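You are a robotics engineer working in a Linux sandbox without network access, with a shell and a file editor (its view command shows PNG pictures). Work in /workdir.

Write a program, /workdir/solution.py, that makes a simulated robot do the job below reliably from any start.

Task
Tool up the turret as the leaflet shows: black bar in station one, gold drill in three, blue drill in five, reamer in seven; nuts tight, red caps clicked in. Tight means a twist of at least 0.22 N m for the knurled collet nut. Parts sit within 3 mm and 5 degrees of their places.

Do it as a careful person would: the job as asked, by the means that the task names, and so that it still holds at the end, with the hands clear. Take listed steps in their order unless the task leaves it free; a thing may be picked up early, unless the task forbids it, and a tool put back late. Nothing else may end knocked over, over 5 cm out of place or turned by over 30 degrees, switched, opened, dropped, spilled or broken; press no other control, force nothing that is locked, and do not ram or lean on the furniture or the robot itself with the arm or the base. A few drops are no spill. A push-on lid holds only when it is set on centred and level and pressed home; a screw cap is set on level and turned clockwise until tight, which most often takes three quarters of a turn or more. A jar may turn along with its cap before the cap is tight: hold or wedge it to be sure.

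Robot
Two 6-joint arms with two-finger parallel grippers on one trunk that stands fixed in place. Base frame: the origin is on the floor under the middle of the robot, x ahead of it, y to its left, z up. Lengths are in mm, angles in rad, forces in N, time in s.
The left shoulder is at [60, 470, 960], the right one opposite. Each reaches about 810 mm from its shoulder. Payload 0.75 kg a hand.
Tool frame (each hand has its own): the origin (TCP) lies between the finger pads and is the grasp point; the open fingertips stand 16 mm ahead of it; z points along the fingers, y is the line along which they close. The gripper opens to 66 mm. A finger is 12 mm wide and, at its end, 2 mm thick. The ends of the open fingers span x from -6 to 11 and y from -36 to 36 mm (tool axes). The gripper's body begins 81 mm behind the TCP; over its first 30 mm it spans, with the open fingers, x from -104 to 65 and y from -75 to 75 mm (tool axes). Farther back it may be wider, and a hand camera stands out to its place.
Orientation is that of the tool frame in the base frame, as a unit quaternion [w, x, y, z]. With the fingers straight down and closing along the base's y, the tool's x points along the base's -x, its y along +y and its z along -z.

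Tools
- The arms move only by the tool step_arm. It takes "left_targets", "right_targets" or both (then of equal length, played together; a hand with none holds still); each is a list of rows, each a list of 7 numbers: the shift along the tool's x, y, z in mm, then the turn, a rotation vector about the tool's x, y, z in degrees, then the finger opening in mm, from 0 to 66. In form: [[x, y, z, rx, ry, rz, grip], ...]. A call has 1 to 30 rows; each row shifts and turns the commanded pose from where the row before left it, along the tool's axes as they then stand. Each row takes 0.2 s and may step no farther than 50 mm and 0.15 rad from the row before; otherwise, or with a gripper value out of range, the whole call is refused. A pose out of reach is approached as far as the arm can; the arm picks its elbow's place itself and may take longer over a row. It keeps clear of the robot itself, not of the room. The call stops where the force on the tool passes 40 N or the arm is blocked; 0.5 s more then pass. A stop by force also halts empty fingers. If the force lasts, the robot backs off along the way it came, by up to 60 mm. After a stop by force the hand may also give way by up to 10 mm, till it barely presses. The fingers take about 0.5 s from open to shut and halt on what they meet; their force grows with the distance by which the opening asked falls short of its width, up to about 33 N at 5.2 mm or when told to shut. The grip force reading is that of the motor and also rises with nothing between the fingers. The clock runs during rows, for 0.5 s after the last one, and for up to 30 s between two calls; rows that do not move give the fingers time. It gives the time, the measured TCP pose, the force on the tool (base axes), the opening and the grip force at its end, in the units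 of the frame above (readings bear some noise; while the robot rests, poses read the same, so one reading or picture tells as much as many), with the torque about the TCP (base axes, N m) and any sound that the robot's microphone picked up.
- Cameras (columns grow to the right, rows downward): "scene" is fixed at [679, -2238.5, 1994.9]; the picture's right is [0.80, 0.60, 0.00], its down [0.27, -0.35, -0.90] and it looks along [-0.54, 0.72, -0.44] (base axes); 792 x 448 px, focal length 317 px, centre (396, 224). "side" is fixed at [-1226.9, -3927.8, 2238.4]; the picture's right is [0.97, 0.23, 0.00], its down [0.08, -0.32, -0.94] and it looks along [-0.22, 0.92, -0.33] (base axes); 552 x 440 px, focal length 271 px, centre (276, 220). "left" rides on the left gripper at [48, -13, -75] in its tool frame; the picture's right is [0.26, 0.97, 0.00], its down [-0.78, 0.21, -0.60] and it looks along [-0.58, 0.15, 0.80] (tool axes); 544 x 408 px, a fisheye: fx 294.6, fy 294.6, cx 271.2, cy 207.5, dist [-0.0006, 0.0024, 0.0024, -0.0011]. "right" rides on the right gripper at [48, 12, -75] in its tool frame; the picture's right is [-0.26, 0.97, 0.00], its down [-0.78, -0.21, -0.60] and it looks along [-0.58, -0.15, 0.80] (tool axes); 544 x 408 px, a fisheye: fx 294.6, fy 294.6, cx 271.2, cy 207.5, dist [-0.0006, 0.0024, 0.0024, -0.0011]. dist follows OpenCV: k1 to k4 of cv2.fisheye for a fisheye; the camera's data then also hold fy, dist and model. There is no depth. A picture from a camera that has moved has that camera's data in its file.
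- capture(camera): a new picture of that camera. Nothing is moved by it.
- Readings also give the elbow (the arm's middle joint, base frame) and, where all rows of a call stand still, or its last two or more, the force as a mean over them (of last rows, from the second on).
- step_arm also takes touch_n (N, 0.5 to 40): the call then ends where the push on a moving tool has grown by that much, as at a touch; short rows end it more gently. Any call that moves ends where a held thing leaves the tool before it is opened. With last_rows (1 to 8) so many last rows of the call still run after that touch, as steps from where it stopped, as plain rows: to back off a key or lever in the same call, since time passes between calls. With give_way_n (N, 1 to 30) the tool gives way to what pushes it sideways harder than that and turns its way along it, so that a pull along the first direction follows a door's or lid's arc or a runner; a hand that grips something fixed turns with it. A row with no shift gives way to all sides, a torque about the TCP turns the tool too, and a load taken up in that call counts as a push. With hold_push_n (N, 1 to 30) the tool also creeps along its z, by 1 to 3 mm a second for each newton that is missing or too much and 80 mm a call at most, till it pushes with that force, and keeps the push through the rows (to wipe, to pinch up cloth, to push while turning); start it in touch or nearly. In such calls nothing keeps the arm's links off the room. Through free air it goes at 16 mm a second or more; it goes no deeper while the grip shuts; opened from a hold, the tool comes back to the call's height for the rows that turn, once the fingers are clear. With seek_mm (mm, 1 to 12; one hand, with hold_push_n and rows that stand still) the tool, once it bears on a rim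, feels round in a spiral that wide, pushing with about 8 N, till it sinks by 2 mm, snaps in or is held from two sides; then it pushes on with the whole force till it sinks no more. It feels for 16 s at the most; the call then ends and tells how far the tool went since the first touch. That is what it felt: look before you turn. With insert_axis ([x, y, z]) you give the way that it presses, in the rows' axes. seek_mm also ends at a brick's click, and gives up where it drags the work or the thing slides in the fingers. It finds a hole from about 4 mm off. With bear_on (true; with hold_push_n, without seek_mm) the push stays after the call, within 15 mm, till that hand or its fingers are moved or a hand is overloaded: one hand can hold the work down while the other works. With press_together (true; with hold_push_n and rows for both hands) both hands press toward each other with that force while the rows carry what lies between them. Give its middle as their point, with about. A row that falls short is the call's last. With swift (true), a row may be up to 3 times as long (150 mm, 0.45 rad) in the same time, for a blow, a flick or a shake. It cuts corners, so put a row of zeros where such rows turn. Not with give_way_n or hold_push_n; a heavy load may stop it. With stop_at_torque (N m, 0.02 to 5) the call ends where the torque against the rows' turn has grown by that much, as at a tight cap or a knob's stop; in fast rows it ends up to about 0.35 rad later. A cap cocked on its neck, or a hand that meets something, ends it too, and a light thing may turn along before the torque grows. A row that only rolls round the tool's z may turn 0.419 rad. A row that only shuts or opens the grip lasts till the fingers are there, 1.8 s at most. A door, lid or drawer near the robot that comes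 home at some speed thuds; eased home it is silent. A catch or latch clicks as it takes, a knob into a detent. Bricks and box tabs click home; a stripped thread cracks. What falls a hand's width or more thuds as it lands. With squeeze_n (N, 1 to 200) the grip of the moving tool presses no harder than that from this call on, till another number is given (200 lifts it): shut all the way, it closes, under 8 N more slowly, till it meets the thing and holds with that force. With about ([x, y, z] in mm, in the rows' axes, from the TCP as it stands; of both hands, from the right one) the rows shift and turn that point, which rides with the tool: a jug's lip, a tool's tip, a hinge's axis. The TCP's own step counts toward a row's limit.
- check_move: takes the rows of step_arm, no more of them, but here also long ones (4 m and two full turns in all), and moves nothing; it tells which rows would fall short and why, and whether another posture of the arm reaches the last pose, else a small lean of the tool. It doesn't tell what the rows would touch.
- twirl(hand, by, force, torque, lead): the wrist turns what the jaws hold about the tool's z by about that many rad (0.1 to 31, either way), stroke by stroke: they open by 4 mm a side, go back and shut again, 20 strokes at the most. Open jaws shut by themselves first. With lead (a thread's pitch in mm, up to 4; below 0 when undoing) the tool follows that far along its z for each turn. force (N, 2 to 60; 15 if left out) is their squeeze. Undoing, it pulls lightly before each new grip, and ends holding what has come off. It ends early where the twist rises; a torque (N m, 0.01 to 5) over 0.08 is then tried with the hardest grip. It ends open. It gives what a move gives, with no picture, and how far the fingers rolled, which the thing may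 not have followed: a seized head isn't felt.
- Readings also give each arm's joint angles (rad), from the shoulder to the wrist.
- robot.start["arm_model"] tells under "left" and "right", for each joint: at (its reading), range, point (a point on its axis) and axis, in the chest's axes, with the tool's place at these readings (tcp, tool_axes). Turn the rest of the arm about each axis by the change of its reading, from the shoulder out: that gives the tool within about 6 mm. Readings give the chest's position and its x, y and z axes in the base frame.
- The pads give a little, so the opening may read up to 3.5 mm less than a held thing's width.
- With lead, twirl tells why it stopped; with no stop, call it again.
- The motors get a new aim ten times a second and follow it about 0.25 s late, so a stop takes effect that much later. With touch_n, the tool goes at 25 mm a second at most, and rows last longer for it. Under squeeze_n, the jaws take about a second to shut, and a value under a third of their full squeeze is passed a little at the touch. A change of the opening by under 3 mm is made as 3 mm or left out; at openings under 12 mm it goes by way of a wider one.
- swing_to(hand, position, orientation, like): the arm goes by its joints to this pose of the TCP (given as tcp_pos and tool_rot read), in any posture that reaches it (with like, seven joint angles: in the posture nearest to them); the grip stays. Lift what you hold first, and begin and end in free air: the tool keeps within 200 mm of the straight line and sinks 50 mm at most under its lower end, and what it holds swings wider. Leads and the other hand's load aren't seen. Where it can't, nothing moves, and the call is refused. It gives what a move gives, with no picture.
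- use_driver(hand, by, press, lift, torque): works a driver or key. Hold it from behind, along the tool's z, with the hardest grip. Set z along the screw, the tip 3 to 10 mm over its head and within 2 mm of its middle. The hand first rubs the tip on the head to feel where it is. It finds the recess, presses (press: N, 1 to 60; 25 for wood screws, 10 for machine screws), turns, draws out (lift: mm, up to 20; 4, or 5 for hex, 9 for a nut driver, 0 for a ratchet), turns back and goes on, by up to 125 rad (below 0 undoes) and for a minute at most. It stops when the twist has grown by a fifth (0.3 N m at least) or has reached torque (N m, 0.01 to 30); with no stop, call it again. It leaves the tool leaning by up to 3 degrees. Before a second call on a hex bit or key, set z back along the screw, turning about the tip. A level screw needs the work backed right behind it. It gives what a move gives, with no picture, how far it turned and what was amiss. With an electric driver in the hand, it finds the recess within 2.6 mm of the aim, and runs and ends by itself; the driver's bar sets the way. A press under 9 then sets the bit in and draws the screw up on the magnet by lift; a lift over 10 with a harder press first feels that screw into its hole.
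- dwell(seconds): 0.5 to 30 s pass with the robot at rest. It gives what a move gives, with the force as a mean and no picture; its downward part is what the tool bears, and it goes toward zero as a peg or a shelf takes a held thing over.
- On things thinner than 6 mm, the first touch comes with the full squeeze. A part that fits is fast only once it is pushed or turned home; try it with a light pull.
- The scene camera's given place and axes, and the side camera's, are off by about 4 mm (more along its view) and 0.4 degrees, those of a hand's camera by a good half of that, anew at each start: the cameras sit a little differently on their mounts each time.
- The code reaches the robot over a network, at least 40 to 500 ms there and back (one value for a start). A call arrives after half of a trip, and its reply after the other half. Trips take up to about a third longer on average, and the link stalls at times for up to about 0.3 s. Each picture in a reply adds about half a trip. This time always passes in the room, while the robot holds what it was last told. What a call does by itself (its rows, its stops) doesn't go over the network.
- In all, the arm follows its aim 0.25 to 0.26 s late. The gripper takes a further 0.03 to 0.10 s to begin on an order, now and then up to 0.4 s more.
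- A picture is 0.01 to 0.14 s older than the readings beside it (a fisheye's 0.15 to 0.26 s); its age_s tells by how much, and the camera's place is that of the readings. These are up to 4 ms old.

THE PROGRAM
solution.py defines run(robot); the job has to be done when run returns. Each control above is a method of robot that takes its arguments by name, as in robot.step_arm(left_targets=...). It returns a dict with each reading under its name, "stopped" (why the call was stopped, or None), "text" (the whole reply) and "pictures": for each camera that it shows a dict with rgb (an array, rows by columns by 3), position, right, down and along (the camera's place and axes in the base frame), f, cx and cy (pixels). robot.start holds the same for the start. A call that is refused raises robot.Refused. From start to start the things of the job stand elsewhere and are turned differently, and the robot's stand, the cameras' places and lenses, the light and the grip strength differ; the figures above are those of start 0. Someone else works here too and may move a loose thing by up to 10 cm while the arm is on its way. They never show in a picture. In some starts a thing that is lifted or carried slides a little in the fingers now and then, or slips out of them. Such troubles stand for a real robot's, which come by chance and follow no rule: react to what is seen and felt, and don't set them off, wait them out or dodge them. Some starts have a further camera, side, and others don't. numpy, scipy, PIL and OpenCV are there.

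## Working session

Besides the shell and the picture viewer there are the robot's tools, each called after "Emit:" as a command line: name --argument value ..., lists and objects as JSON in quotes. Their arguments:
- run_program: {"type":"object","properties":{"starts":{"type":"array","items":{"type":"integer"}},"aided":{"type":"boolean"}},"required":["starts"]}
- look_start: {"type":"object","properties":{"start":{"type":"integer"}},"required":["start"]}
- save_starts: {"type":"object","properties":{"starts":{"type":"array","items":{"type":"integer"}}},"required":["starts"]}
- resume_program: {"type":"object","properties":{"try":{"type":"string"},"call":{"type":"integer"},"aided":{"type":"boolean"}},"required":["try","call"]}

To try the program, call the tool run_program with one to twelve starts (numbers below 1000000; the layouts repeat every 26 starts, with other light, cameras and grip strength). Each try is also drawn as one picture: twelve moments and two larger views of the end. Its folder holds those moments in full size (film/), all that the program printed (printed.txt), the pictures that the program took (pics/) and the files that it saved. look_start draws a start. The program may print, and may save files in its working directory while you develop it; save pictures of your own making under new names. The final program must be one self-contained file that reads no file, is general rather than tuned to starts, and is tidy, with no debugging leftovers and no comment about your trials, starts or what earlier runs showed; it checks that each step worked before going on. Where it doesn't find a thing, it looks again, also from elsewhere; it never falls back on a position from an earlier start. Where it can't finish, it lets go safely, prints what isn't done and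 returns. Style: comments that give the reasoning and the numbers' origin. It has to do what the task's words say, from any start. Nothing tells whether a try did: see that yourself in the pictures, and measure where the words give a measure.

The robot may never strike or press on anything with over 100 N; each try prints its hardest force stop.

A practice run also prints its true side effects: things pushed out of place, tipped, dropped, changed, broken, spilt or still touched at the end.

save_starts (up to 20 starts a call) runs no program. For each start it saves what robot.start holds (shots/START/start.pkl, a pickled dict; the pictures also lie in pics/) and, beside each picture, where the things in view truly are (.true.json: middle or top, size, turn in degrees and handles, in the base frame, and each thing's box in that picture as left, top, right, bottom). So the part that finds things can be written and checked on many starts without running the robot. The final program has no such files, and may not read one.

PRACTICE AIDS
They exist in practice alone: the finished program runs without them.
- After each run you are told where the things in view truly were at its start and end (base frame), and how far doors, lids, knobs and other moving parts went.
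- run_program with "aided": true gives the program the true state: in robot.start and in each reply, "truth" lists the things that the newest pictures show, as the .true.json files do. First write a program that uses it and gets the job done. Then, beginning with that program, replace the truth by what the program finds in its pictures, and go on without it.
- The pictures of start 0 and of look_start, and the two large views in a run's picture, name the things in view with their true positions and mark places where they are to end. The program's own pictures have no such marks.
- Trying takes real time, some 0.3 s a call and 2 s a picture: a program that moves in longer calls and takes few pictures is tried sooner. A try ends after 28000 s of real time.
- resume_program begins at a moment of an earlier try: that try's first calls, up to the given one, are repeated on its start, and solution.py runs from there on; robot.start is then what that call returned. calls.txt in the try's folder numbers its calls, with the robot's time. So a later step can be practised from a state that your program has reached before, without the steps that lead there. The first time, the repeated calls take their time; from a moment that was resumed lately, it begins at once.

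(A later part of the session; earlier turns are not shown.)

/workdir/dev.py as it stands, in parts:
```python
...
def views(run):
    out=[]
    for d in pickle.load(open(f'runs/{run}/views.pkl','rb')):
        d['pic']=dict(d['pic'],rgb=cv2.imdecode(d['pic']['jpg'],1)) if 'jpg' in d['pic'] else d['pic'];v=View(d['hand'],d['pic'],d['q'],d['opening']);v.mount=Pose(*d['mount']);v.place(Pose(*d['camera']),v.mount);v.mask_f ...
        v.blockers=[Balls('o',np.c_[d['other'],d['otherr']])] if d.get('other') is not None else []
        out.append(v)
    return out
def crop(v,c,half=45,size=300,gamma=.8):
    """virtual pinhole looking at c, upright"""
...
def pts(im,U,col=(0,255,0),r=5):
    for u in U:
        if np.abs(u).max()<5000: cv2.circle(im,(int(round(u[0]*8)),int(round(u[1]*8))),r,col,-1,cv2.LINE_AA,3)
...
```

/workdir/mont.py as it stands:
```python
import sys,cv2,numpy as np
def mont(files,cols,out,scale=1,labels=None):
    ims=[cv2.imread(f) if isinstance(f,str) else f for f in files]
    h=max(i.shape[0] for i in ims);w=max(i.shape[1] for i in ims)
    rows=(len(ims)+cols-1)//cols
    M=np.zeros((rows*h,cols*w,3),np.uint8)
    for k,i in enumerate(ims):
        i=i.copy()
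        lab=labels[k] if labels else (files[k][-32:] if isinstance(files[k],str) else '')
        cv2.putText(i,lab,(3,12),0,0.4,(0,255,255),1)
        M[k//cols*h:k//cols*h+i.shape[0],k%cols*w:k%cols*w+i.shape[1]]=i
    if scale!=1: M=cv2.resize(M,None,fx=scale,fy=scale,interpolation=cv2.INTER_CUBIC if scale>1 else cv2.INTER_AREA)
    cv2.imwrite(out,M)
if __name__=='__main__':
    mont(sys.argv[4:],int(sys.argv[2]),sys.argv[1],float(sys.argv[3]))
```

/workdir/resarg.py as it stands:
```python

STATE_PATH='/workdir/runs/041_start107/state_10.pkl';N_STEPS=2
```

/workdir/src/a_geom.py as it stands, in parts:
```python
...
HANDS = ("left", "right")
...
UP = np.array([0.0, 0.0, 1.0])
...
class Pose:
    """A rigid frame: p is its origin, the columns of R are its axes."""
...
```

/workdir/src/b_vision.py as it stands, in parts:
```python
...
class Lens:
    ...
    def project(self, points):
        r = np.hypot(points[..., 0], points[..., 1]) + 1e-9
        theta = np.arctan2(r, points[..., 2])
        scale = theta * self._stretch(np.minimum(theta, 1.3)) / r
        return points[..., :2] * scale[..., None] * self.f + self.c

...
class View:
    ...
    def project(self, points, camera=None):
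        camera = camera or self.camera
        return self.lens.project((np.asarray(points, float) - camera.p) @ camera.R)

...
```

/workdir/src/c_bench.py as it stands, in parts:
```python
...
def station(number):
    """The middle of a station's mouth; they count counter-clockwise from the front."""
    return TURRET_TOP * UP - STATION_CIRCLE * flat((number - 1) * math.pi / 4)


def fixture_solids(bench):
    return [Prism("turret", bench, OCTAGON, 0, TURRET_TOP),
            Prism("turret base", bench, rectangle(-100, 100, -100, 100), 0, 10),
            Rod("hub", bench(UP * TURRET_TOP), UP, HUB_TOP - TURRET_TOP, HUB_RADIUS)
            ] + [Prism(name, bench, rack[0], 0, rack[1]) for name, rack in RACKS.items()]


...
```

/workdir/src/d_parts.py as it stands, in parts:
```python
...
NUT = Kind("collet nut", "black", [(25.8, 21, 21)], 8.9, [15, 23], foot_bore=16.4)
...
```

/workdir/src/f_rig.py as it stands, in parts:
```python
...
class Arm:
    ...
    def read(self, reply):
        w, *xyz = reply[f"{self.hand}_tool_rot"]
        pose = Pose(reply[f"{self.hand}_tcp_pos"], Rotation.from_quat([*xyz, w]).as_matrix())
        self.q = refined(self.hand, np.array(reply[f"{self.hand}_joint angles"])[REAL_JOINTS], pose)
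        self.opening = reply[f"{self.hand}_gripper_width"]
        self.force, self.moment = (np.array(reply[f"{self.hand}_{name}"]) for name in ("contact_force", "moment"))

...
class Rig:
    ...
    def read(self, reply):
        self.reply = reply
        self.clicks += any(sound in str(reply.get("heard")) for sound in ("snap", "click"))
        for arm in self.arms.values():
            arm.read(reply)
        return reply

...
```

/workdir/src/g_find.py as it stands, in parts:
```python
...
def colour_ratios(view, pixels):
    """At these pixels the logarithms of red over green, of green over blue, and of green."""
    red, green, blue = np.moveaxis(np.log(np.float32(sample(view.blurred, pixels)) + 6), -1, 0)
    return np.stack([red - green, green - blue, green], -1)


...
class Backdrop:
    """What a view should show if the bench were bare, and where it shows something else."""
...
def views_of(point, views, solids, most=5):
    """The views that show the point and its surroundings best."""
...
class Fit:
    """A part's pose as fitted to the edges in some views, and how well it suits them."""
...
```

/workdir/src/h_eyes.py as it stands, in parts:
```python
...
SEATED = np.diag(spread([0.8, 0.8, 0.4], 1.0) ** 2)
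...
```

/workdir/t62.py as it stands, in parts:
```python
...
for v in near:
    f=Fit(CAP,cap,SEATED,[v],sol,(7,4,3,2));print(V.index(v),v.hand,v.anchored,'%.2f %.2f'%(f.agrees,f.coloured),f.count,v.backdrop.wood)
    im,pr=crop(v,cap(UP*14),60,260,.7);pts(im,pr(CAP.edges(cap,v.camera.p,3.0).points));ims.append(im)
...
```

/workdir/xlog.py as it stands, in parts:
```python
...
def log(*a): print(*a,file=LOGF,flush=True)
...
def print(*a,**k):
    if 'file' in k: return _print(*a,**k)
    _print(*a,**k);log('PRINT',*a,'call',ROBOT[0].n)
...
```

```bash
cd /workdir; cat > t63.py <<'EOF'
import sys,re,glob
for f in sorted(glob.glob(f'/workdir/runs/{sys.argv[1]}_*/log.txt')):
    L=open(f).read().split('\n');cur=None
    for i,l in enumerate(L):
        if l.startswith('SPANNER') and 'stroke 30 ' in l and i+2<len(L) and 'wedge' in L[i+2]:
            r0=re.search(r'rel (\S+)',L[i+1]);r0=r0 and r0.group(1);out=[];j=i+2
            while j<len(L) and ('wedge' in L[j] or '!!' in L[j]):
                m=re.search(r'wedge (\S+).*push (\S+) maxF (\S+).*rel (\S+)',L[j]);j+=1
                if m: out.append('%s(%s)'%(m.group(1),'?' if 'None' in (m.group(4),r0) else round((float(r0)-float(m.group(4))+40)%360-40)));last=m
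            print(f[-12:-8],' '.join(l.split()[1:4]+l.split()[8:10]),'push',last.group(2),'F',last.group(3),' '.join(out))
EOF
python3 t63.py 057
```

```text
t132 right lean 20 off 1 push -15>-13 F 23 0.20(13) 0.19(13) 0.31(15) 0.31(16) 0.27(16) 0.37(18)
t132 right lean 30 off 5 push -18>-16 F 22 0.19(12) 0.24(13) 0.31(13) 0.43(15) 0.19(15) 0.48(16) 0.18(16) 0.27(16)
t133 left lean 20 off 1 push -15>-14 F 21 0.15(5) 0.36(8) 0.12(9) 0.45(10) 0.29(10) 0.32(11)
t133 right lean 30 off -4 push -15>-12 F 20 0.33(11) 0.31(13) 0.47(14) 0.27(14)
t137 left lean 10 off 2 push -15>-15 F 20 0.34(10) 0.27(11) 0.39(13) 0.33(13)
t137 right lean 30 off -2 push 14>15 F 25 0.24(4) 0.34(7) 0.33(7) 0.27(9) 0.29(9)
t143 left lean 10 off -4 push -15>-13 F 24 0.28(9) 0.33(14) 0.29(14) 0.32(15)
t143 right lean 30 off 3 push -16>-12 F 21 0.36(8) 0.26(9) 0.24(11) 0.27(12) 0.17(12) 0.38(12)
t145 left lean 0 off -1 push -17>-16 F 19 0.38(10) 0.32(12) 0.34(12) 0.48(13)
t145 right lean 30 off 3 push -13>-12 F 25 0.28(12) 0.33(15) 0.26(15) 0.36(16)
t147 right lean 30 off -3 push 13>14 F 23 0.19(30) 0.18(38) 0.37(39) 0.24(41) 0.24(41) 0.22(42) 0.27(42) 0.28(43) 0.35(44)
t147 right lean 30 off -1 push -19>-14 F 20 0.29(3) 0.29(5) 0.25(6) 0.32(7) 0.21(8) 0.36(9)
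t148 left lean 10 off -4 push -14>-13 F 22 0.40(9) 0.32(10) 0.32(11) 0.29(11)
t148 right lean 30 off 4 push -17>-13 F 20 0.15(6) 0.32(11) 0.31(12) 0.28(13) 0.16(13) 0.35(14)
t149 left lean 20 off -2 push -16>-12 F 21 0.11(4) 0.32(10) 0.28(11) 0.33(12) 0.11(12) 0.30(13)
t149 right lean 30 off 5 push -17>-13 F 21 0.32(12) 0.29(12) 0.19(14) 0.44(15) 0.24(15) 0.37(16)
t151 left lean 20 off 2 push -16>-12 F 21 0.52(10) 0.35(12) 0.36(13) 0.29(14)
t151 left lean 30 off 2 push -13>-10 F 23 0.43(10) 0.41(11) 0.36(12) 0.38(13)
t153 left lean 20 off -2 push -15>-13 F 23 0.11(5) 0.31(9) 0.17(11) 0.24(11) 0.16(11) 0.33(13) 0.23(13) 0.25(13) 0.21(14) 0.25(15)
t153 right lean 30 off 4 push -15>-15 F 21 0.16(10) 0.28(11) 0.17(12) 0.35(13) 0.28(13) 0.36(15)
t154 right lean 30 off 3 push -16>-13 F 26 -0.02(26) 0.33(39) 0.22(39) 0.31(40) 0.10(40) 0.52(42) 0.13(42) 0.36(42)
t155 left lean 20 off -0 push 13>15 F 22 0.32(12) 0.28(13) 0.23(13) 0.40(14) 0.34(15)
t155 right lean 30 off -5 push -16>-13 F 19 0.18(8) 0.46(15) 0.25(15) 0.29(16) 0.20(16) 0.45(18)
```

```bash
cd /workdir; grep -n "PRINT\|REVIEW\|STOCK\|AT the collet nut\|AT the spring\|AT the reamer" runs/057_start154/log.txt | cut -c1-260 | head -50
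```

```text
1:REVIEW 
2:STOCK missing [] odd [('boring holder', array([211., 157.,  41.]), 152)] call 61
7:PRINT At the red cap of station 2: the fingers did not close on the red cap. call 70
8:REVIEW 
9:STOCK missing [] odd [('spring collet', array([-170., -348.,   14.]), 25), ('boring holder', array([211., 157.,  41.]), 151)] call 111
74:PRINT At the collet holder of station 3: the right arm was stopped in row 2 (right hand): the held thing left the tool; the commanded pose is now the measured one. call 322
75:REVIEW red2 0.78/498 red4 0.78/582 red6 0.76/485 red8 0.80/613 col7 0.61/822
76:STOCK missing [] odd [('boring holder', array([210., 157.,  41.]), 151)] call 363
97: AT the spring collet of station 7 v [102] a0.67 c1.00 n93 [ 0.7 -0.4 76.6] home True T[ 0.3  0.2 -0.6] t0/1 y-12 t 733.3
108: AT the spring collet of station 3 v [107] a0.61 c1.00 n90 [-0.3  0.3 77. ] home True T[ 0.4  0.7 -1. ] t0/0 y-30 t 792.7
119: AT the reamer of station 7 v [112] a0.55 c1.00 n75 [ 0.7  0.  76. ] home True T[-0.5  0.1  0. ] t0/1 y-130 t 852.4
144: AT the collet nut of station 7 v [123] a0.57 c0.53 n136 [ 0.2 -0.1 99.1] home True T[-0.1  0.1 -1. ] t0/1 y-176 t 967.8
145:PRINT At the collet nut of station 7: it is not seen in its seat. call 604
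146:REVIEW red2 0.79/482 red4 0.78/542 red6 0.74/518 red8 0.76/428 col7 0.41/771 col3 0.63/279 spr7 0.04/278 gol3 0.55/175
147:REVIEW red2 0.79/596 red4 0.70/597 red6 0.71/601 red8 0.77/581 col7 0.37/949 col3 0.63/846 spr3 0.63/145 gol3 0.59/432
148:REVIEW red2 0.78/600 red4 0.70/597 red6 0.45/562 red8 0.75/573 col7 0.36/1027 col3 0.58/845 spr3 0.64/216 gol3 0.60/369
149:STOCK missing ['spring collet', 'collet nut'] odd [('reamer', array([ 249., -203.,    7.]), 89), ('boring holder', array([211., 157.,  41.]), 151)] call 716
152:PRINT At the spring collet of station 7: there is no way to fetch it. call 716
153:REVIEW red2 0.78/526 red4 0.79/591 red6 0.73/575 red8 0.79/465 col7 0.39/936 col3 0.66/616 spr3 0.65/142 gol3 0.55/244
154:STOCK missing ['spring collet', 'collet nut'] odd [('boring holder', array([211., 157.,  41.]), 152), ('reamer', array([264., 158.,  40.]), 166)] call 754
157:PRINT At the spring collet of station 7: there is no way to fetch it. call 754
158:REVIEW red2 0.78/576 red4 0.81/237 red6 0.52/509 red8 0.77/498 col7 0.37/569 col3 0.63/529 spr3 0.63/293 gol3 0.58/296
159:STOCK missing ['collet nut'] odd [('reamer', array([ 377., -246.,    8.]), 87), ('boring holder', array([210., 157.,  41.]), 151), ('spring collet', array([162.,  54.,  21.]), 26)] call 792
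164:PRINT At the spring collet of station 7: there is no way to fetch it. call 792
165: AT the collet nut of station 3 v [219] a0.23 c0.00 n140 [ 0.5 -0.2 94.4] home True T[ -0.5 166.1   3.7] t0/0 y-177 t 1470.8
166:REVIEW red2 0.79/481 red4 0.79/538 red6 0.69/579 red8 0.77/434 col7 0.38/851 col3 0.68/273 gol3 0.50/157
167:REVIEW red2 0.79/593 red4 0.69/595 red6 0.71/591 red8 0.78/573 col7 0.37/951 col3 0.66/853 spr3 0.66/147 gol3 0.56/410
168:STOCK missing ['collet nut'] odd [('boring holder', array([211., 157.,  41.]), 151), ('reamer', array([ 272., -248.,   47.]), 29), ('spring collet', array([ 264., -181.,   18.]), 112)] call 868
171:PRINT At the spring collet of station 7: there is no way to fetch it. call 868
172:REVIEW red2 0.79/537 red4 0.79/589 red6 0.74/562 red8 0.80/465 col7 0.39/925 col3 0.64/612 spr3 0.61/142 gol3 0.59/288
173:STOCK missing ['collet nut'] odd [('boring holder', array([211., 157.,  41.]), 152), ('reamer', array([236., 100.,  -3.]), 90), ('spring collet', array([ 257., -235.,   13.]), 92)] call 906
187: AT the collet nut of station 3 v [272] a0.71 c0.92 n136 [ 1.  -0.5 97.7] home True T[-1.1  0.6  0.4] t0/0 y-49 t 1747.3
202: AT the collet nut of station 3 v [274, 275] a0.65 c0.98 n273 [ 0.3  0.4 92.4] home True T[-0.7 -0.4 -0.3] t0/2 y-45 t 2017.6
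306:PRINT At the spring collet of station 7: there is no way to fetch it. call 1580
307:REVIEW red2 0.78/375 red4 0.81/237 red6 0.49/464 red8 0.78/373 col7 0.38/537 col3 0.57/200 gol3 0.62/206 col3 0.71/267 bor5 0.71/373 bor1 0.74/260 blu5 0.66/234 bla1 0.61/148
308:STOCK missing ['collet nut'] odd [('spring collet', array([332., 166.,  21.]), 21), ('reamer', array([ 364., -247.,    7.]), 89)] call 1616
309:REVIEW red2 0.80/568 red4 0.72/498 red6 0.65/556 red8 0.78/585 col7 0.39/1052 col3 0.65/508 gol3 0.63/226 col3 0.71/603 bor5 0.75/450 bor1 0.78/621 blu5 0.65/179 bla1 0.61/355
310:PRINT Not done: the spring collet of station 7; the reamer of station 7; the collet nut of station 7. call 1631
```

```bash
cd /workdir; ulimit -v 3000000; cat > t64.py <<'EOF'
from dev import *
A=views('057_start154');B=Pose(np.zeros(3));sol=fixture_solids(B);wood={h:None for h in HANDS}
for v in A[100:145]: v.backdrop=Backdrop(v,B,sol,wood[v.hand]);wood[v.hand]=v.backdrop.wood
pose=Pose(station(7)*[1,1,0]+UP*98.5);ims=[]
for v in [A[123]]+views_of(pose(UP*13),A[124:142],sol):
    f=Fit(NUT,pose,SEATED,[v],sol,(7,4,3,2));r=colour_ratios(v,v.project(pose(NUT.core)))-v.backdrop.wood
    print(A.index(v),v.hand,'%.2f %.2f'%(f.agrees,f.coloured),f.count,v.backdrop.wood,np.percentile(r,[10,50,90],axis=0).T.ravel())
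    im,pr=crop(v,pose(UP*13),50,220,1);pts(im,pr(pose(NUT.core)));ims.append(im)
cv2.imwrite('v/a.png',np.hstack(ims))
EOF
python3 t64.py; grep -h " AT " runs/057_*/log.txt | awk '{for(i=1;i<=NF;i++) if($i ~ /^c[01]\./){c=substr($i,2); if(c<0.85 && substr($(i-1),2)>0.4) print $3,$4,$(i-1),$i}}' | sort | head -40
```

```text
123 left 0.54 0.73 149 [0.11 0.15 4.67] [-0.2  -0.17 -0.14 -0.25 -0.21 -0.17 -1.12 -0.76 -0.02]
131 left 0.67 0.83 151 [0.11 0.15 4.67] [-0.21 -0.18 -0.15 -0.25 -0.23 -0.19 -0.98 -0.7  -0.53]
130 left 0.65 1.00 152 [0.11 0.15 4.67] [-0.19 -0.17 -0.11 -0.24 -0.22 -0.17 -1.24 -1.04 -0.78]
129 left 0.74 1.00 152 [0.11 0.15 4.67] [-0.2  -0.18 -0.14 -0.24 -0.22 -0.17 -1.15 -0.98 -0.62]
139 right 0.64 1.00 130 [0.18 0.28 4.96] [-0.26 -0.23 -0.21 -0.37 -0.36 -0.33 -1.3  -1.11 -0.88]
boring holder a0.75 c0.73
boring holder a0.76 c0.83
boring holder a0.77 c0.73
collet nut a0.57 c0.53
collet nut a0.57 c0.82
collet nut a0.67 c0.59
collet nut a0.70 c0.55
```

View /workdir/v/a.png

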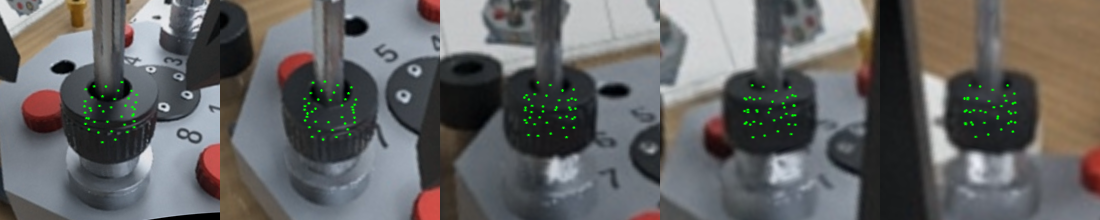

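```bash
cd /workdir; sed -n 1,75p runs/057_start149/log.txt | grep -v "feel_down\|lower\|click_in\|  look" | cut -c1-230
```

```text
REVIEW 
STOCK missing [] odd [('red cap', array([-109., -129.,   14.]), 180)] call 61
STATE 0 call 61 t 97.0
DO the red cap of station 2 2 f 0
TAKE red cap right lean 30 h26 spin 50 open 46 cost 0.3 [-162.3  -73.9    0.3] lift 22.0 call 61 t 97.0
  confirm v [28, 29] [1, 1] a0.71 c1.00 d [-0.1 -0.3  0.3] T[ 0.4  0.2 -0.4] t0/0 y-25
 PUT [-58.7 -58.7  47.5] spin 310 cost 0.4 lift 37.0 w 28.3 call 76
      !! 92 None snap
 AT the red cap of station 2 v [32] a0.69 c1.00 n121 [ 0.  -0.  48.5] home True T[-0.4 -0.3 -0.3] t0/0 y1 t 164.9
STATE 1 call 97 t 164.9
DO the red cap of station 4 4 f 0
TAKE red cap right lean 30 h26 spin 320 open 46 cost 0.3 [-182.2 -269.8    0.1] lift 22.0 call 97 t 164.9
PRINT At the red cap of station 4: a red cap has been moved. call 102
REVIEW red2 0.74/239
STOCK missing [] odd [('spring collet', array([  97., -137.,   19.]), 4), ('red cap', array([-109., -129.,   14.]), 180)] call 140
STATE 2 call 140 t 229.2
DO the red cap of station 4 4 f 1
TAKE red cap right lean 30 h26 spin 290 open 46 cost 0.3 [-170.3 -362.6    0.1] lift 22.0 call 140 t 229.2
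  confirm v [53, 54] [1, 1] a0.72 c1.00 d [-0.4 -0.3  0.6] T[ 0.7 -0.1 -0.5] t0/0 y48
 PUT [ 58.7 -58.7  47.5] spin 40 cost 0.0 lift 37.0 w 28.3 call 156
      !! 172 None snap
 AT the red cap of station 4 v [57] a0.70 c1.00 n120 [-0.1 -0.1 48.6] home True T[ 0.3  0.6 -0.4] t0/1 y-168 t 297.7
STATE 3 call 177 t 297.7
DO the red cap of station 6 6 f 0
TAKE red cap left lean 30 h26 spin 190 open 46 cost 0.5 [-141.9   18.8    0.4] lift 22.0 call 177 t 297.7
  confirm v [58, 59] [1, 1] a0.66 c1.00 d [-0.1  0.   0.2] T[ 0.1  0.1 -0.4] t0/0 y-95
 PUT [58.7 58.7 47.5] spin 320 cost 0.1 lift 37.0 w 28.3 call 191
      !! 209 None snap
 AT the red cap of station 6 v [62] a0.69 c1.00 n113 [-0.1 -0.1 48.3] home True T[ 0.3  0.4 -0.1] t0/1 y-139 t 345.4
STATE 4 call 214 t 345.4
DO the red cap of station 8 8 f 0
PRINT At the red cap of station 8: there is no way to fetch it. call 214
REVIEW red2 0.76/498 red4 0.74/591 red6 0.74/600
STOCK missing [] odd [('red cap', array([-109., -128.,   14.]), 180)] call 252
STATE 5 call 252 t 402.8
DO the red cap of station 8 8 f 1
PRINT At the red cap of station 8: there is no way to fetch it. call 252
REVIEW red2 0.77/459 red4 0.74/592 red6 0.76/596
STOCK missing [] odd [('red cap', array([-109., -129.,   14.]), 180)] call 290
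STATE 6 call 290 t 474.3
DO the red cap of station 8 8 f 2
PRINT At the red cap of station 8: there is no way to fetch it. call 290
REVIEW red2 0.74/239 red4 0.78/593 red6 0.74/585
STOCK missing [] odd [('red cap', array([-109., -128.,   14.]), 180)] call 328
STATE 7 call 328 t 546.1
DO the red cap of station 8 8 f 3
PRINT At the red cap of station 8: there is no way to fetch it. call 328
REVIEW red2 0.76/501 red4 0.73/592 red6 0.74/600
STOCK missing [] odd [('red cap', array([-109., -128.,   14.]), 180)] call 366
STATE 8 call 366 t 618.6
DO the collet holder of station 7 7 f 0
TAKE collet holder left lean 30 h65 spin 310 open 48 cost 0.2 [-130.8  276.2   -0.3] lift 22.0 call 366 t 618.6
  confirm v [135, 136] [1, 0] a0.68 c1.00 d [-0.2  0.1  0.6] T[ 0.  -0.3  0. ] t0/0 y-26
 PUT [ 0.  83.  25.5] spin 330 cost 0.2 lift 62.0 w 31.1 call 381
 AT the collet holder of station 7 v [139] a0.57 c1.00 n213 [ 0.2 -0.4 25.3] home True T[-0.5  0.6  0.9] t0/1 y128 t 690.4
STATE 9 call 405 t 690.4
```

View /workdir/runs/057_start149/film.png

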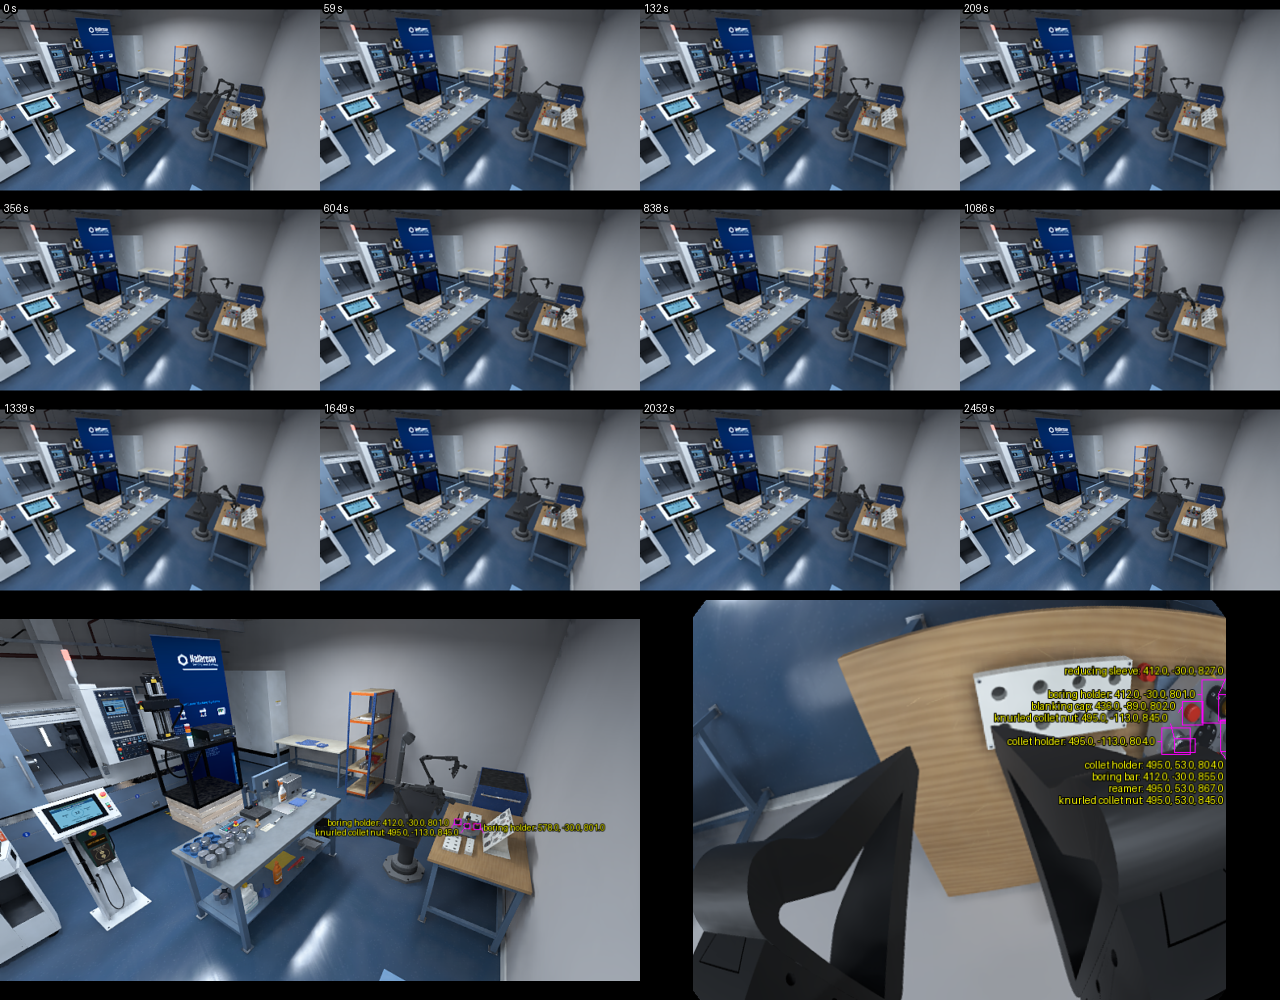

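```bash
cd /workdir; ulimit -v 3000000; cat why.py; cat dry.py; cat src/c_bench.py | sed -n 1,75p
```

```text
from off import *
from t20 import layout
def setup(n):
    O,parts,lf=layout(n);job=Job(Fake());sc=job.scout;c=sc.calibration;c.put_bench(O);c.sightings=[1]
    sc.parts=[Part(KINDS[p.kind.name],Pose(p.pose.p,p.pose.R)) for p in parts];sc.leaflet=Pose(lf.p,lf.R)
    for h in HANDS: job.rig.arms[h].q=PARKED.copy()
    return job
def why(rig,site,top=5,extra=8,leans=range(-150,151,5),lift=True):
    out=[];solids=site.nearby(330)
    for hand in HANDS:
      for lean in leans:
        for height in site.kind.grips:
          hold=Hold(hand,lean*DEG,height);own=hand_balls(hand,2*site.kind.radius_at(height)+extra)
          for spin in np.arange(0,360,5)*DEG:
            tool=hold.tool(site.pose,spin)
            if tool.R[2,2]>.05 or abs(tool.R[2,1])>.55: continue
            P=postures_for(rig,hand,[tool,tool.shifted(UP*site.lift),backed_off(tool)])
            if not P: continue
            swept=[tool.shifted(6*UP),backed_off(tool,21),backed_off(tool),tool.shifted(UP*site.lift/2),tool.shifted(UP*site.lift)]
            b=np.vstack([placed(own,p) for p in swept]+[link_balls(links(hand,P[0])[1])])
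            g=min(clearance(b,solids,10),clearance(placed(own,tool),solids,10)+.5)
            out.append((g,hand,lean,height,round(spin/DEG),round(min(q[2] for q in P),2),round(max(map(strain,P)),1),np.vstack([b,placed(own,tool)]),len(own)))
    out.sort(key=lambda o:-o[0])
    for o in out[:top]:
        n=nearest(o[7],solids,1)[0];print('    gap %.1f'%o[0],o[1:7],n[1],'ball',n[2]%o[8],'pose',n[2]//o[8])
    print('   ',len(out),'reachable')
if __name__=='__main__':
  for a in sys.argv[1:]:
    n,x,y=map(int,a.split(','));job=setup(n);B=job.scout.bench
    p=min(job.loose,key=lambda p:norm((B.inv()(p.middle)-[x,y,0])[:2]));print(n,B.p,p.kind.name,B.inv()(p.middle),p.pose.R[:,2],'leaflet',job.scout.leaflet.p,heading(job.scout.leaflet.R[:,0])/DEG)
    s=job.source(p);print('    cost',taking_cost(job.rig,s),'lift',s.lift);why(job.rig,s)
from off import *
from t20 import layout
import dev,types
OUT=[]
def tag(k): return k.name.split()[0][:3]+k.name.split()[-1][:1]
def route(rig,h,q,sc):
    try: rig.route(h,q,sc.solids())
    except Trouble:
        OUT[-1]+='!route';print('route',rig.arms[h].q,q,forward(h,rig.arms[h].q).p,forward(h,q).p,[nearest(rig.balls(h,x),sc.solids(),1) for x in (rig.arms[h].q,q)],trunk_gap(h,q))
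    rig.arms[h].q=q
def take(self,site,ap):
    rig,h,part=self.rig,self.hand,self.part;rig.clicks+=1;self.c=ap.cost
    OUT.append('%s%d%s'%(h[0],round(self.hold.lean/DEG),'' if self.hold.height==part.kind.grips[0] else 'h%d'%self.hold.height))
    for hh in HANDS: rig.arms[hh].q=PARKED.copy()
    tool=self.hold.tool(site.pose,ap.spin);rig.arms[h].opening=ap.opening;route(rig,h,rig.calibration.joints(h,backed_off(tool)),self.scout)
    part.grasp=tool.inv()@site.pose;part.pose=None;rig.arms[h].load=part;rig.arms[h].opening=grip_width(part.kind,self.hold.height)
    rig.arms[h].q=rig.calibration.joints(h,tool.shifted(UP*site.lift))
def over(self,site,ap):
    rig,h=self.rig,self.hand;self.site,self.approach=site,ap;OUT[-1]+='/%.0f+%.0f'%(self.c,ap.cost)
    route(rig,h,rig.calibration.joints(h,self.hold.tool(site.pose,ap.spin).shifted(UP*site.lift)),self.scout)
def put(self,site,ap):
    over(self,site,ap);rig,h=self.rig,self.hand
    rig.arms[h].load=None;self.part.pose=site.pose;rig.arms[h].opening=ap.opening;rig.arms[h].q=rig.calibration.joints(h,backed_off(self.hold.tool(site.pose,ap.spin)));route(rig,h,PARKED,self.scout)
def drag(self,other,end):
    B=self.scout.bench.inv();OUT.append('DRAG(%s %d,%d>%d,%d by %s)'%(tag(other.kind),*B(other.pose.p)[:2],*B(end)[:2],tag(self.kind)));other.pose=Pose(end)
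Carry.take,Carry.put,Carry.bring_over,Carry.drag=take,put,over,drag
Carry.rise=Carry.look=lambda *a:None
Rig.relax=Scout.look=lambda *a:None
def fit_at(self,step,views,h): return types.SimpleNamespace(pose=step.pose(self.scout.bench).shifted(-UP*6*(views=='down')),merit=1)
Job.fit_at=fit_at
def rd(scout,nut,seat):
    r=plan_run_down(scout,nut,seat);OUT.append('RUN:'+('%s%d/%.0f'%(r[1].hand[0],round(r[3]/DEG),r[0]) if r else 'NONE'));return 'down'
dev.run_down=rd
dev.tighten=lambda *r: OUT.append('T:'+','.join('%s%s%d'%(s.part.kind.name[7],s.hand[0],round(s.hold.lean/DEG)) for s in r))
old_aside=Job.set_aside
def aside(self,part,*a):
    OUT.append('[aside '+tag(part.kind));r=old_aside(self,part,*a);OUT.append('%s]'%('' if r else 'FAILED'));return r
Job.set_aside=aside
def fresh(n,jit=0):
    O,parts,lf=layout(n);job=Job(Fake());sc=job.scout;c=sc.calibration;c.put_bench(O);c.sightings=[1]
    if jit:
        c.x[:36]=np.random.default_rng(jit).normal(size=36)*np.r_[c.ARM_DOUBT,c.ARM_DOUBT]*.8;c.update()
    sc.parts=[Part(KINDS[p.kind.name],Pose(p.pose.p,p.pose.R)) for p in parts];sc.leaflet=Pose(lf.p,lf.R)
    for h in HANDS: job.rig.arms[h].q=PARKED.copy()
    return job
def dry(job,name,full=False):
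    t0=time.time();OUT.clear();sc=job.scout;B=sc.bench;lines=[' '.join(OUT)]
    for _ in range(40):
        st=next((s for s in job.steps if s.ready and not s.done),None)
        if st is None: break
        OUT.clear();OUT.append(tag(st.kind)+str(st.number)+':')
        if not st.part and not job.candidates(st): sc.parts.append(Part(st.kind,st.pose(B)));st.accept(sc.parts[-1]);st.clicked=True
        try: job.do(st)
        except Trouble as t:
            OUT.append('NONE(%s)'%t)
            if not st.part: p=job.candidates(st)[0];OUT.append(str(B.inv()(p.middle).round()));p.pose=st.pose(B);st.accept(p);st.clicked=True
            else: st.done=True
        l=' '.join(OUT).replace(': ',':')
        import re
        if full or re.search(r'NONE|DRAG|route|aside|[/+][7-9]\b|[/+]\d\d\b(?<!0)|[/+][1-4]0\b(?!/)|chu\w1',l): lines.append(l)
    print(name,B.p[:2].round(),'%.0fs'%(time.time()-t0),'  '.join(lines),flush=True)
    return job
if __name__=='__main__':
    for a in sys.argv[1:]:
        if a.endswith('pkl'): dry(job_from(a),a)
        else: dry(fresh(*map(int,a.split(':'))),a)


# ------------------------------------------------------------------------------- the fixtures
# Measured from calibrated hand camera pictures, in the bench's frame: its origin is on the table
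# under the turret's middle, and station one lies towards -x.
TURRET_TOP, TURRET_APOTHEM, STATION_CIRCLE, STATION_RADIUS = 62.0, 116.1, 83.0, 10.25
HUB_RADIUS, HUB_TOP = 32.6, 65.3
OCTAGON = [TURRET_APOTHEM / math.cos(math.pi / 8) * flat((k + 0.5) * math.pi / 4)[:2] for k in range(8)]
# name: outline, top, holes, their radius
RACKS = {
    "holder rack": (rectangle(-45.3, 115.3, 164.8, 325.4), 43.6,
                    [(x, y) for x in (-5.1, 74.8) for y in (204.8, 284.7)], 10.8),
    "small rack": (rectangle(-137.1, -12.7, -414.4, -165.5), 22.0,
                   [(x, y) for x in (-44.4, -106.2) for y in (-196.7, -258.5, -320.3, -382.1)], 10.65),
    "tool rack": (rectangle(32.3, 87.8, -385.2, -164.5), 33.0, [], 0.0)}
TOOL_SLOTS = [np.array([60.0, y, 5.0]) for y in (-192.5, -247.5, -302.5, -357.5)]
TABLE = rectangle(-215, 480, -595, 595)
LEAFLET_WIDTH, LEAFLET_DEPTH, LEAFLET_HEIGHT = 420.0, 193.0, 265.0


def station(number):
    """The middle of a station's mouth; they count counter-clockwise from the front."""
    return TURRET_TOP * UP - STATION_CIRCLE * flat((number - 1) * math.pi / 4)


def fixture_solids(bench):
    return [Prism("turret", bench, OCTAGON, 0, TURRET_TOP),
            Prism("turret base", bench, rectangle(-100, 100, -100, 100), 0, 10),
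            Rod("hub", bench(UP * TURRET_TOP), UP, HUB_TOP - TURRET_TOP, HUB_RADIUS)
            ] + [Prism(name, bench, rack[0], 0, rack[1]) for name, rack in RACKS.items()]


def room_solids(bench, leaflet):
    """The bench with all that stands on and round it; leaflet is the middle of its front edge."""
    half, slope = LEAFLET_WIDTH / 2, math.hypot(LEAFLET_DEPTH, LEAFLET_HEIGHT)
    sheet = bench @ leaflet @ Pose(np.zeros(3), about_y(math.atan2(LEAFLET_DEPTH, LEAFLET_HEIGHT)))
    return fixture_solids(bench) + [
        Prism("leaflet", sheet, rectangle(-2, 30, -half, half), 0, slope),
        Prism("leaflet base", bench @ leaflet, rectangle(0, LEAFLET_DEPTH, -half, half), 0, 4),
        Prism("table", bench, TABLE, -60, 0),
        Prism("tool chest", bench, rectangle(-50, 500, 625, 1400), -700, 235)]


def outline(corners, z, bright_inside):
    lines = []
    for a, b in zip(corners, np.roll(corners, -1, 0)):
        way = unit([*(b - np.asarray(a)), 0])
        lines.append(Edges.line([*a, z] + 3 * way, [*b, z] - 3 * way, 6, bright_inside * cross(way, UP)))
    return Edges.joined(lines)


@lru_cache(maxsize=None)
def fixture_edges():
    edges = [outline(OCTAGON, TURRET_TOP, 0), Edges.circle(UP * HUB_TOP, HUB_RADIUS, 36, 1)]
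    edges += [Edges.circle(station(n), STATION_RADIUS, 18, 1) for n in range(1, 9)]
    for corners, top, holes, radius in RACKS.values():
        edges.append(outline(corners, top, 1))
        edges += [Edges.circle(np.array([*hole, top]), radius, 12, 1) for hole in holes]
    return Edges.joined(edges)


def visible_fixture_edges(view, bench, solids):
    edges = fixture_edges().moved(bench)
    eye = view.camera.p
    # The hub's near rim lies between two dark faces; only its far half is an edge of the picture.
    on_hub = np.abs(edges.points[:, 2] - bench.p[2] - HUB_TOP) < 0.5
    edges = edges[~(on_hub & (((eye - edges.points) * edges.side).sum(1) < 0))]
    edges = edges[view.shows(edges.points)]
    lifted = edges.points + 0.6 * UP
    return edges[~hidden(fixture_solids(bench), eye, lifted) & ~hidden(solids, eye, lifted, 2.0)]


def find_turret(view, top):
    """Looks for the ring of black station mouths, as it would lie on the level z = top.
```

```bash
cd /workdir; cat src/e_room.py
```

```text
# ------------------------------------------------------------------------------ keeping clear
def balls_along(a, b, first, last):
    """Overlapping balls (x, y, z, radius) from a to b."""
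    a, b = np.r_[a, first], np.r_[b, last]
    return np.linspace(a, b, max(2, math.ceil(norm(b[:3] - a[:3]) / (0.9 * max(first, last))) + 1))


# The hand, as one hand's camera shows the other: fingers, rail, camera, bracket and wrist. The
# balls behind the fingers are 4 mm too large, as the arm's place is less sure than the tool's.
FINGER_BALLS = np.vstack(
    [balls_along((tip, 1.3, 14.6), (pad, 4.5, 0), 1.8, 3.8) for tip, pad in ((0.6, -3.5), (3.8, 2.5), (7.1, 8.5))]
    + [balls_along((pad, 6.3, -6), (root, 16, -50), 5.3, 11) for pad, root in ((-4.5, -17), (2, 0), (8, 18))]
    + [balls_along((-14, 18, -68), (14, 18, -68), 13, 13)])
PALM_BALLS = np.vstack(
    [balls_along((x, -66, -86), (x, 66, -86), 14, 14) for x in (-10, 10)]
    + [balls_along((30, 11, -85), (51, 13, -82), 12, 14), balls_along((-28, 0, -94), (-28, 0, -120), 16, 20)]
    + [balls_along((-60, y, -122), (-92, y, -112), 18, 19) for y in (-12, 12)]
    + [balls_along((0, 0, -118), (0, 0, -200), 25, 36)]) + [0, 0, 0, 4]
LINK_RADIUS = 42.0


@lru_cache(maxsize=64)
def hand_balls(hand, opening):
    fingers = [(FINGER_BALLS + [0, opening / 2, 0, 0]) * [1, side, 1, 1] for side in (-1, 1)]
    return np.vstack(fingers + [PALM_BALLS * [1, MIRROR[hand], 1, 1]])


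def link_balls(places):
    share = np.linspace(0, 1, 7)[:, None]
    points = np.vstack([places[0] + share * (places[1] - places[0]), places[1] + share * (places[2] - places[1])])
    return np.c_[points[4:], np.full(len(points) - 4, LINK_RADIUS)]


def placed(balls, pose):
    return np.c_[pose(balls[:, :3]), balls[:, 3]]


class Balls:
    """A solid made of balls."""

    def __init__(self, name, balls):
        self.name, self.points, self.radii = name, balls[:, :3], balls[:, 3]
        self.centre = self.points.mean(0)
        self.reach = float((np.linalg.norm(self.points - self.centre, axis=1) + self.radii).max())

    def distance(self, points):
        return (np.linalg.norm(points[..., None, :] - self.points, axis=-1) - self.radii).min(-1)

    def hides(self, eye, points, grow=0.0):
        rays, centres = (points - eye).reshape(-1, 3), self.points - eye
        length = np.linalg.norm(rays, axis=1)[:, None] + 1e-9

        def meets(some, middles, radii):
            along = rays[some] @ middles.T / length[some]
            nearest = np.clip(along, 0, length[some])
            return ((middles ** 2).sum(1) - 2 * along * nearest + nearest ** 2 < (radii + grow) ** 2).any(1)

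        out = meets(slice(None), (self.centre - eye)[None], self.reach)
        close = np.flatnonzero(out)
        for some in np.array_split(close, len(close) // 1000 + 1):  # in pieces, to save memory
            out[some] = meets(some, centres, self.radii)
        return out.reshape(points.shape[:-1])


def clearance(balls, solids, enough=40.0):
    """The least gap between the balls and the solids, where that is less than enough."""
    points, radii = balls[:, :3], balls[:, 3]
    low, high = (points - radii[:, None]).min(0), (points + radii[:, None]).max(0)
    least = enough
    for solid in solids:
        if norm(solid.centre - np.clip(solid.centre, low, high)) - solid.reach < least:
            near = ((points - solid.centre) ** 2).sum(1) < (solid.reach + radii + max(least, 0)) ** 2
            if near.any():
                least = min(least, float((solid.distance(points[near]) - radii[near]).min()))
    return least


# The robot stops short of its own trunk, a plate with a pedestal under each shoulder. These
# bounds are those at which check_move begins to say so.
TRUNK = [Prism("trunk", Pose(np.zeros(3)), rectangle(-250, 180, -590, 590), 700, 840)] + [
    Rod("pedestal", shoulder - 120 * UP, UP, 170, 100) for shoulder in SHOULDER.values()]


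def trunk_gap(hand, q):
    """How far the arm is from the trunk by its readings, which are what the robot goes by."""
    tool, places, _ = links(hand, q)
    if min(tool.p[0], places[2, 0]) > 310:
        return math.inf
    return clearance(np.vstack([placed(hand_balls(hand, 50), tool), link_balls(places)]), TRUNK)


def usable(hand, q):
    return joint_room(q) > 0 and trunk_gap(hand, q) > 0


def raised(hand, q, height):
    """The posture that much higher: straight up, or where that would stretch the arm, about the shoulder."""
    tool = forward(hand, q)
    # At 1130 mm the hand is clear of everything; further up, the wrist would come over the shoulder.
    height = float(np.clip(1130 - tool.p[2], 0, height))
    swing = height / max(norm((tool.p - SHOULDER[hand])[:2]), 200)
    straight_up = inverse(hand, tool.shifted(UP * height))
    if joint_room(straight_up) > 0 and straight_up[2] > 0.8 and np.abs(straight_up - q).max() < 1.2:
        return straight_up
    return np.clip(q + swing * np.array([0, -1, 0, 0, math.cos(q[3]), 0]), JOINT_LOW, JOINT_HIGH)


def between(path, step=0.06):
    """The path with postures put in so that no joint moves more than a step."""
    return [a + (b - a) * share for a, b in zip(path, path[1:])
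            for share in np.linspace(0, 1, math.ceil(np.abs(b - a).max() / step) + 1)[1:]]
```

```bash
cd /workdir; ls; wc -l src/*.py; cat build.py; cat res.sh
```

```text
ba.pkl
ba.py
bak
base.py
build.py
cal0.pkl
cam.py
dev.py
dry.py
e1.py
ed.py
ex1.py
ex10.py
ex11.py
ex12.py
ex13.py
ex14.py
ex15.py
ex16.py
ex17.py
ex18.py
ex19.py
ex2.py
ex20.py
ex21.py
ex3.py
ex4.py
ex5.py
ex6.py
ex7.py
ex8.py
ex9.py
exhead.py
exjam.py
exnut.py
exres.py
exsag.py
exwedge.py
fing.pkl
fing.py
fing2.py
fit0.py
log.txt
mont.py
mos.py
nom.pkl
off.py
pics
plot.py
pnp0.pkl
pnp0.py
res.sh
resarg.py
runs
shots
solution.py
src
start0
state.py
t1.py
t10.py
t11.py
t12.py
t13.py
t14.py
t15.py
t16.py
t17.py
t18.py
t19.py
t2.py
t20.py
t21.py
t22.py
t23.py
t24.py
t25.py
t26.py
t27.py
t28.py
t29.py
t3.py
t30.py
t31.py
t32.py
t33.py
t35.py
t4.py
t40.py
t41.py
t42.py
t43.py
t44.py
t45.py
t46.py
t47.py
t48.py
t49.py
t5.py
t50.py
t51.py
t52.py
t53.py
t54.py
t55.py
t6.py
t60.py
t61.py
t62.py
t63.py
t64.py
t7.py
t8.py
t9.py
tab.py
v
why.py
xlog.py
   264 src/a_geom.py
   242 src/b_vision.py
   219 src/c_bench.py
   124 src/d_parts.py
   113 src/e_room.py
   264 src/f_rig.py
   271 src/g_find.py
   219 src/h_eyes.py
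   287 src/i_plan.py
   414 src/j_hands.py
   343 src/k_job.py
  2760 total
import glob,sys
def source(extra=()):
    return ''.join(open(f).read() for f in sorted(glob.glob('/workdir/src/*.py'))+list(extra))
if __name__=='__main__':
    open('/workdir/solution.py','w').write(source(sys.argv[1:]))
#!/bin/bash
# res.sh run state nsteps
printf "\nSTATE_PATH='/workdir/runs/$1/state_$2.pkl';N_STEPS=$3\n" > /workdir/resarg.py
cd /workdir; python3 build.py state.py xlog.py resarg.py ${4:-exres.py}; grep "^STATE $2 " runs/$1/log.txt
```

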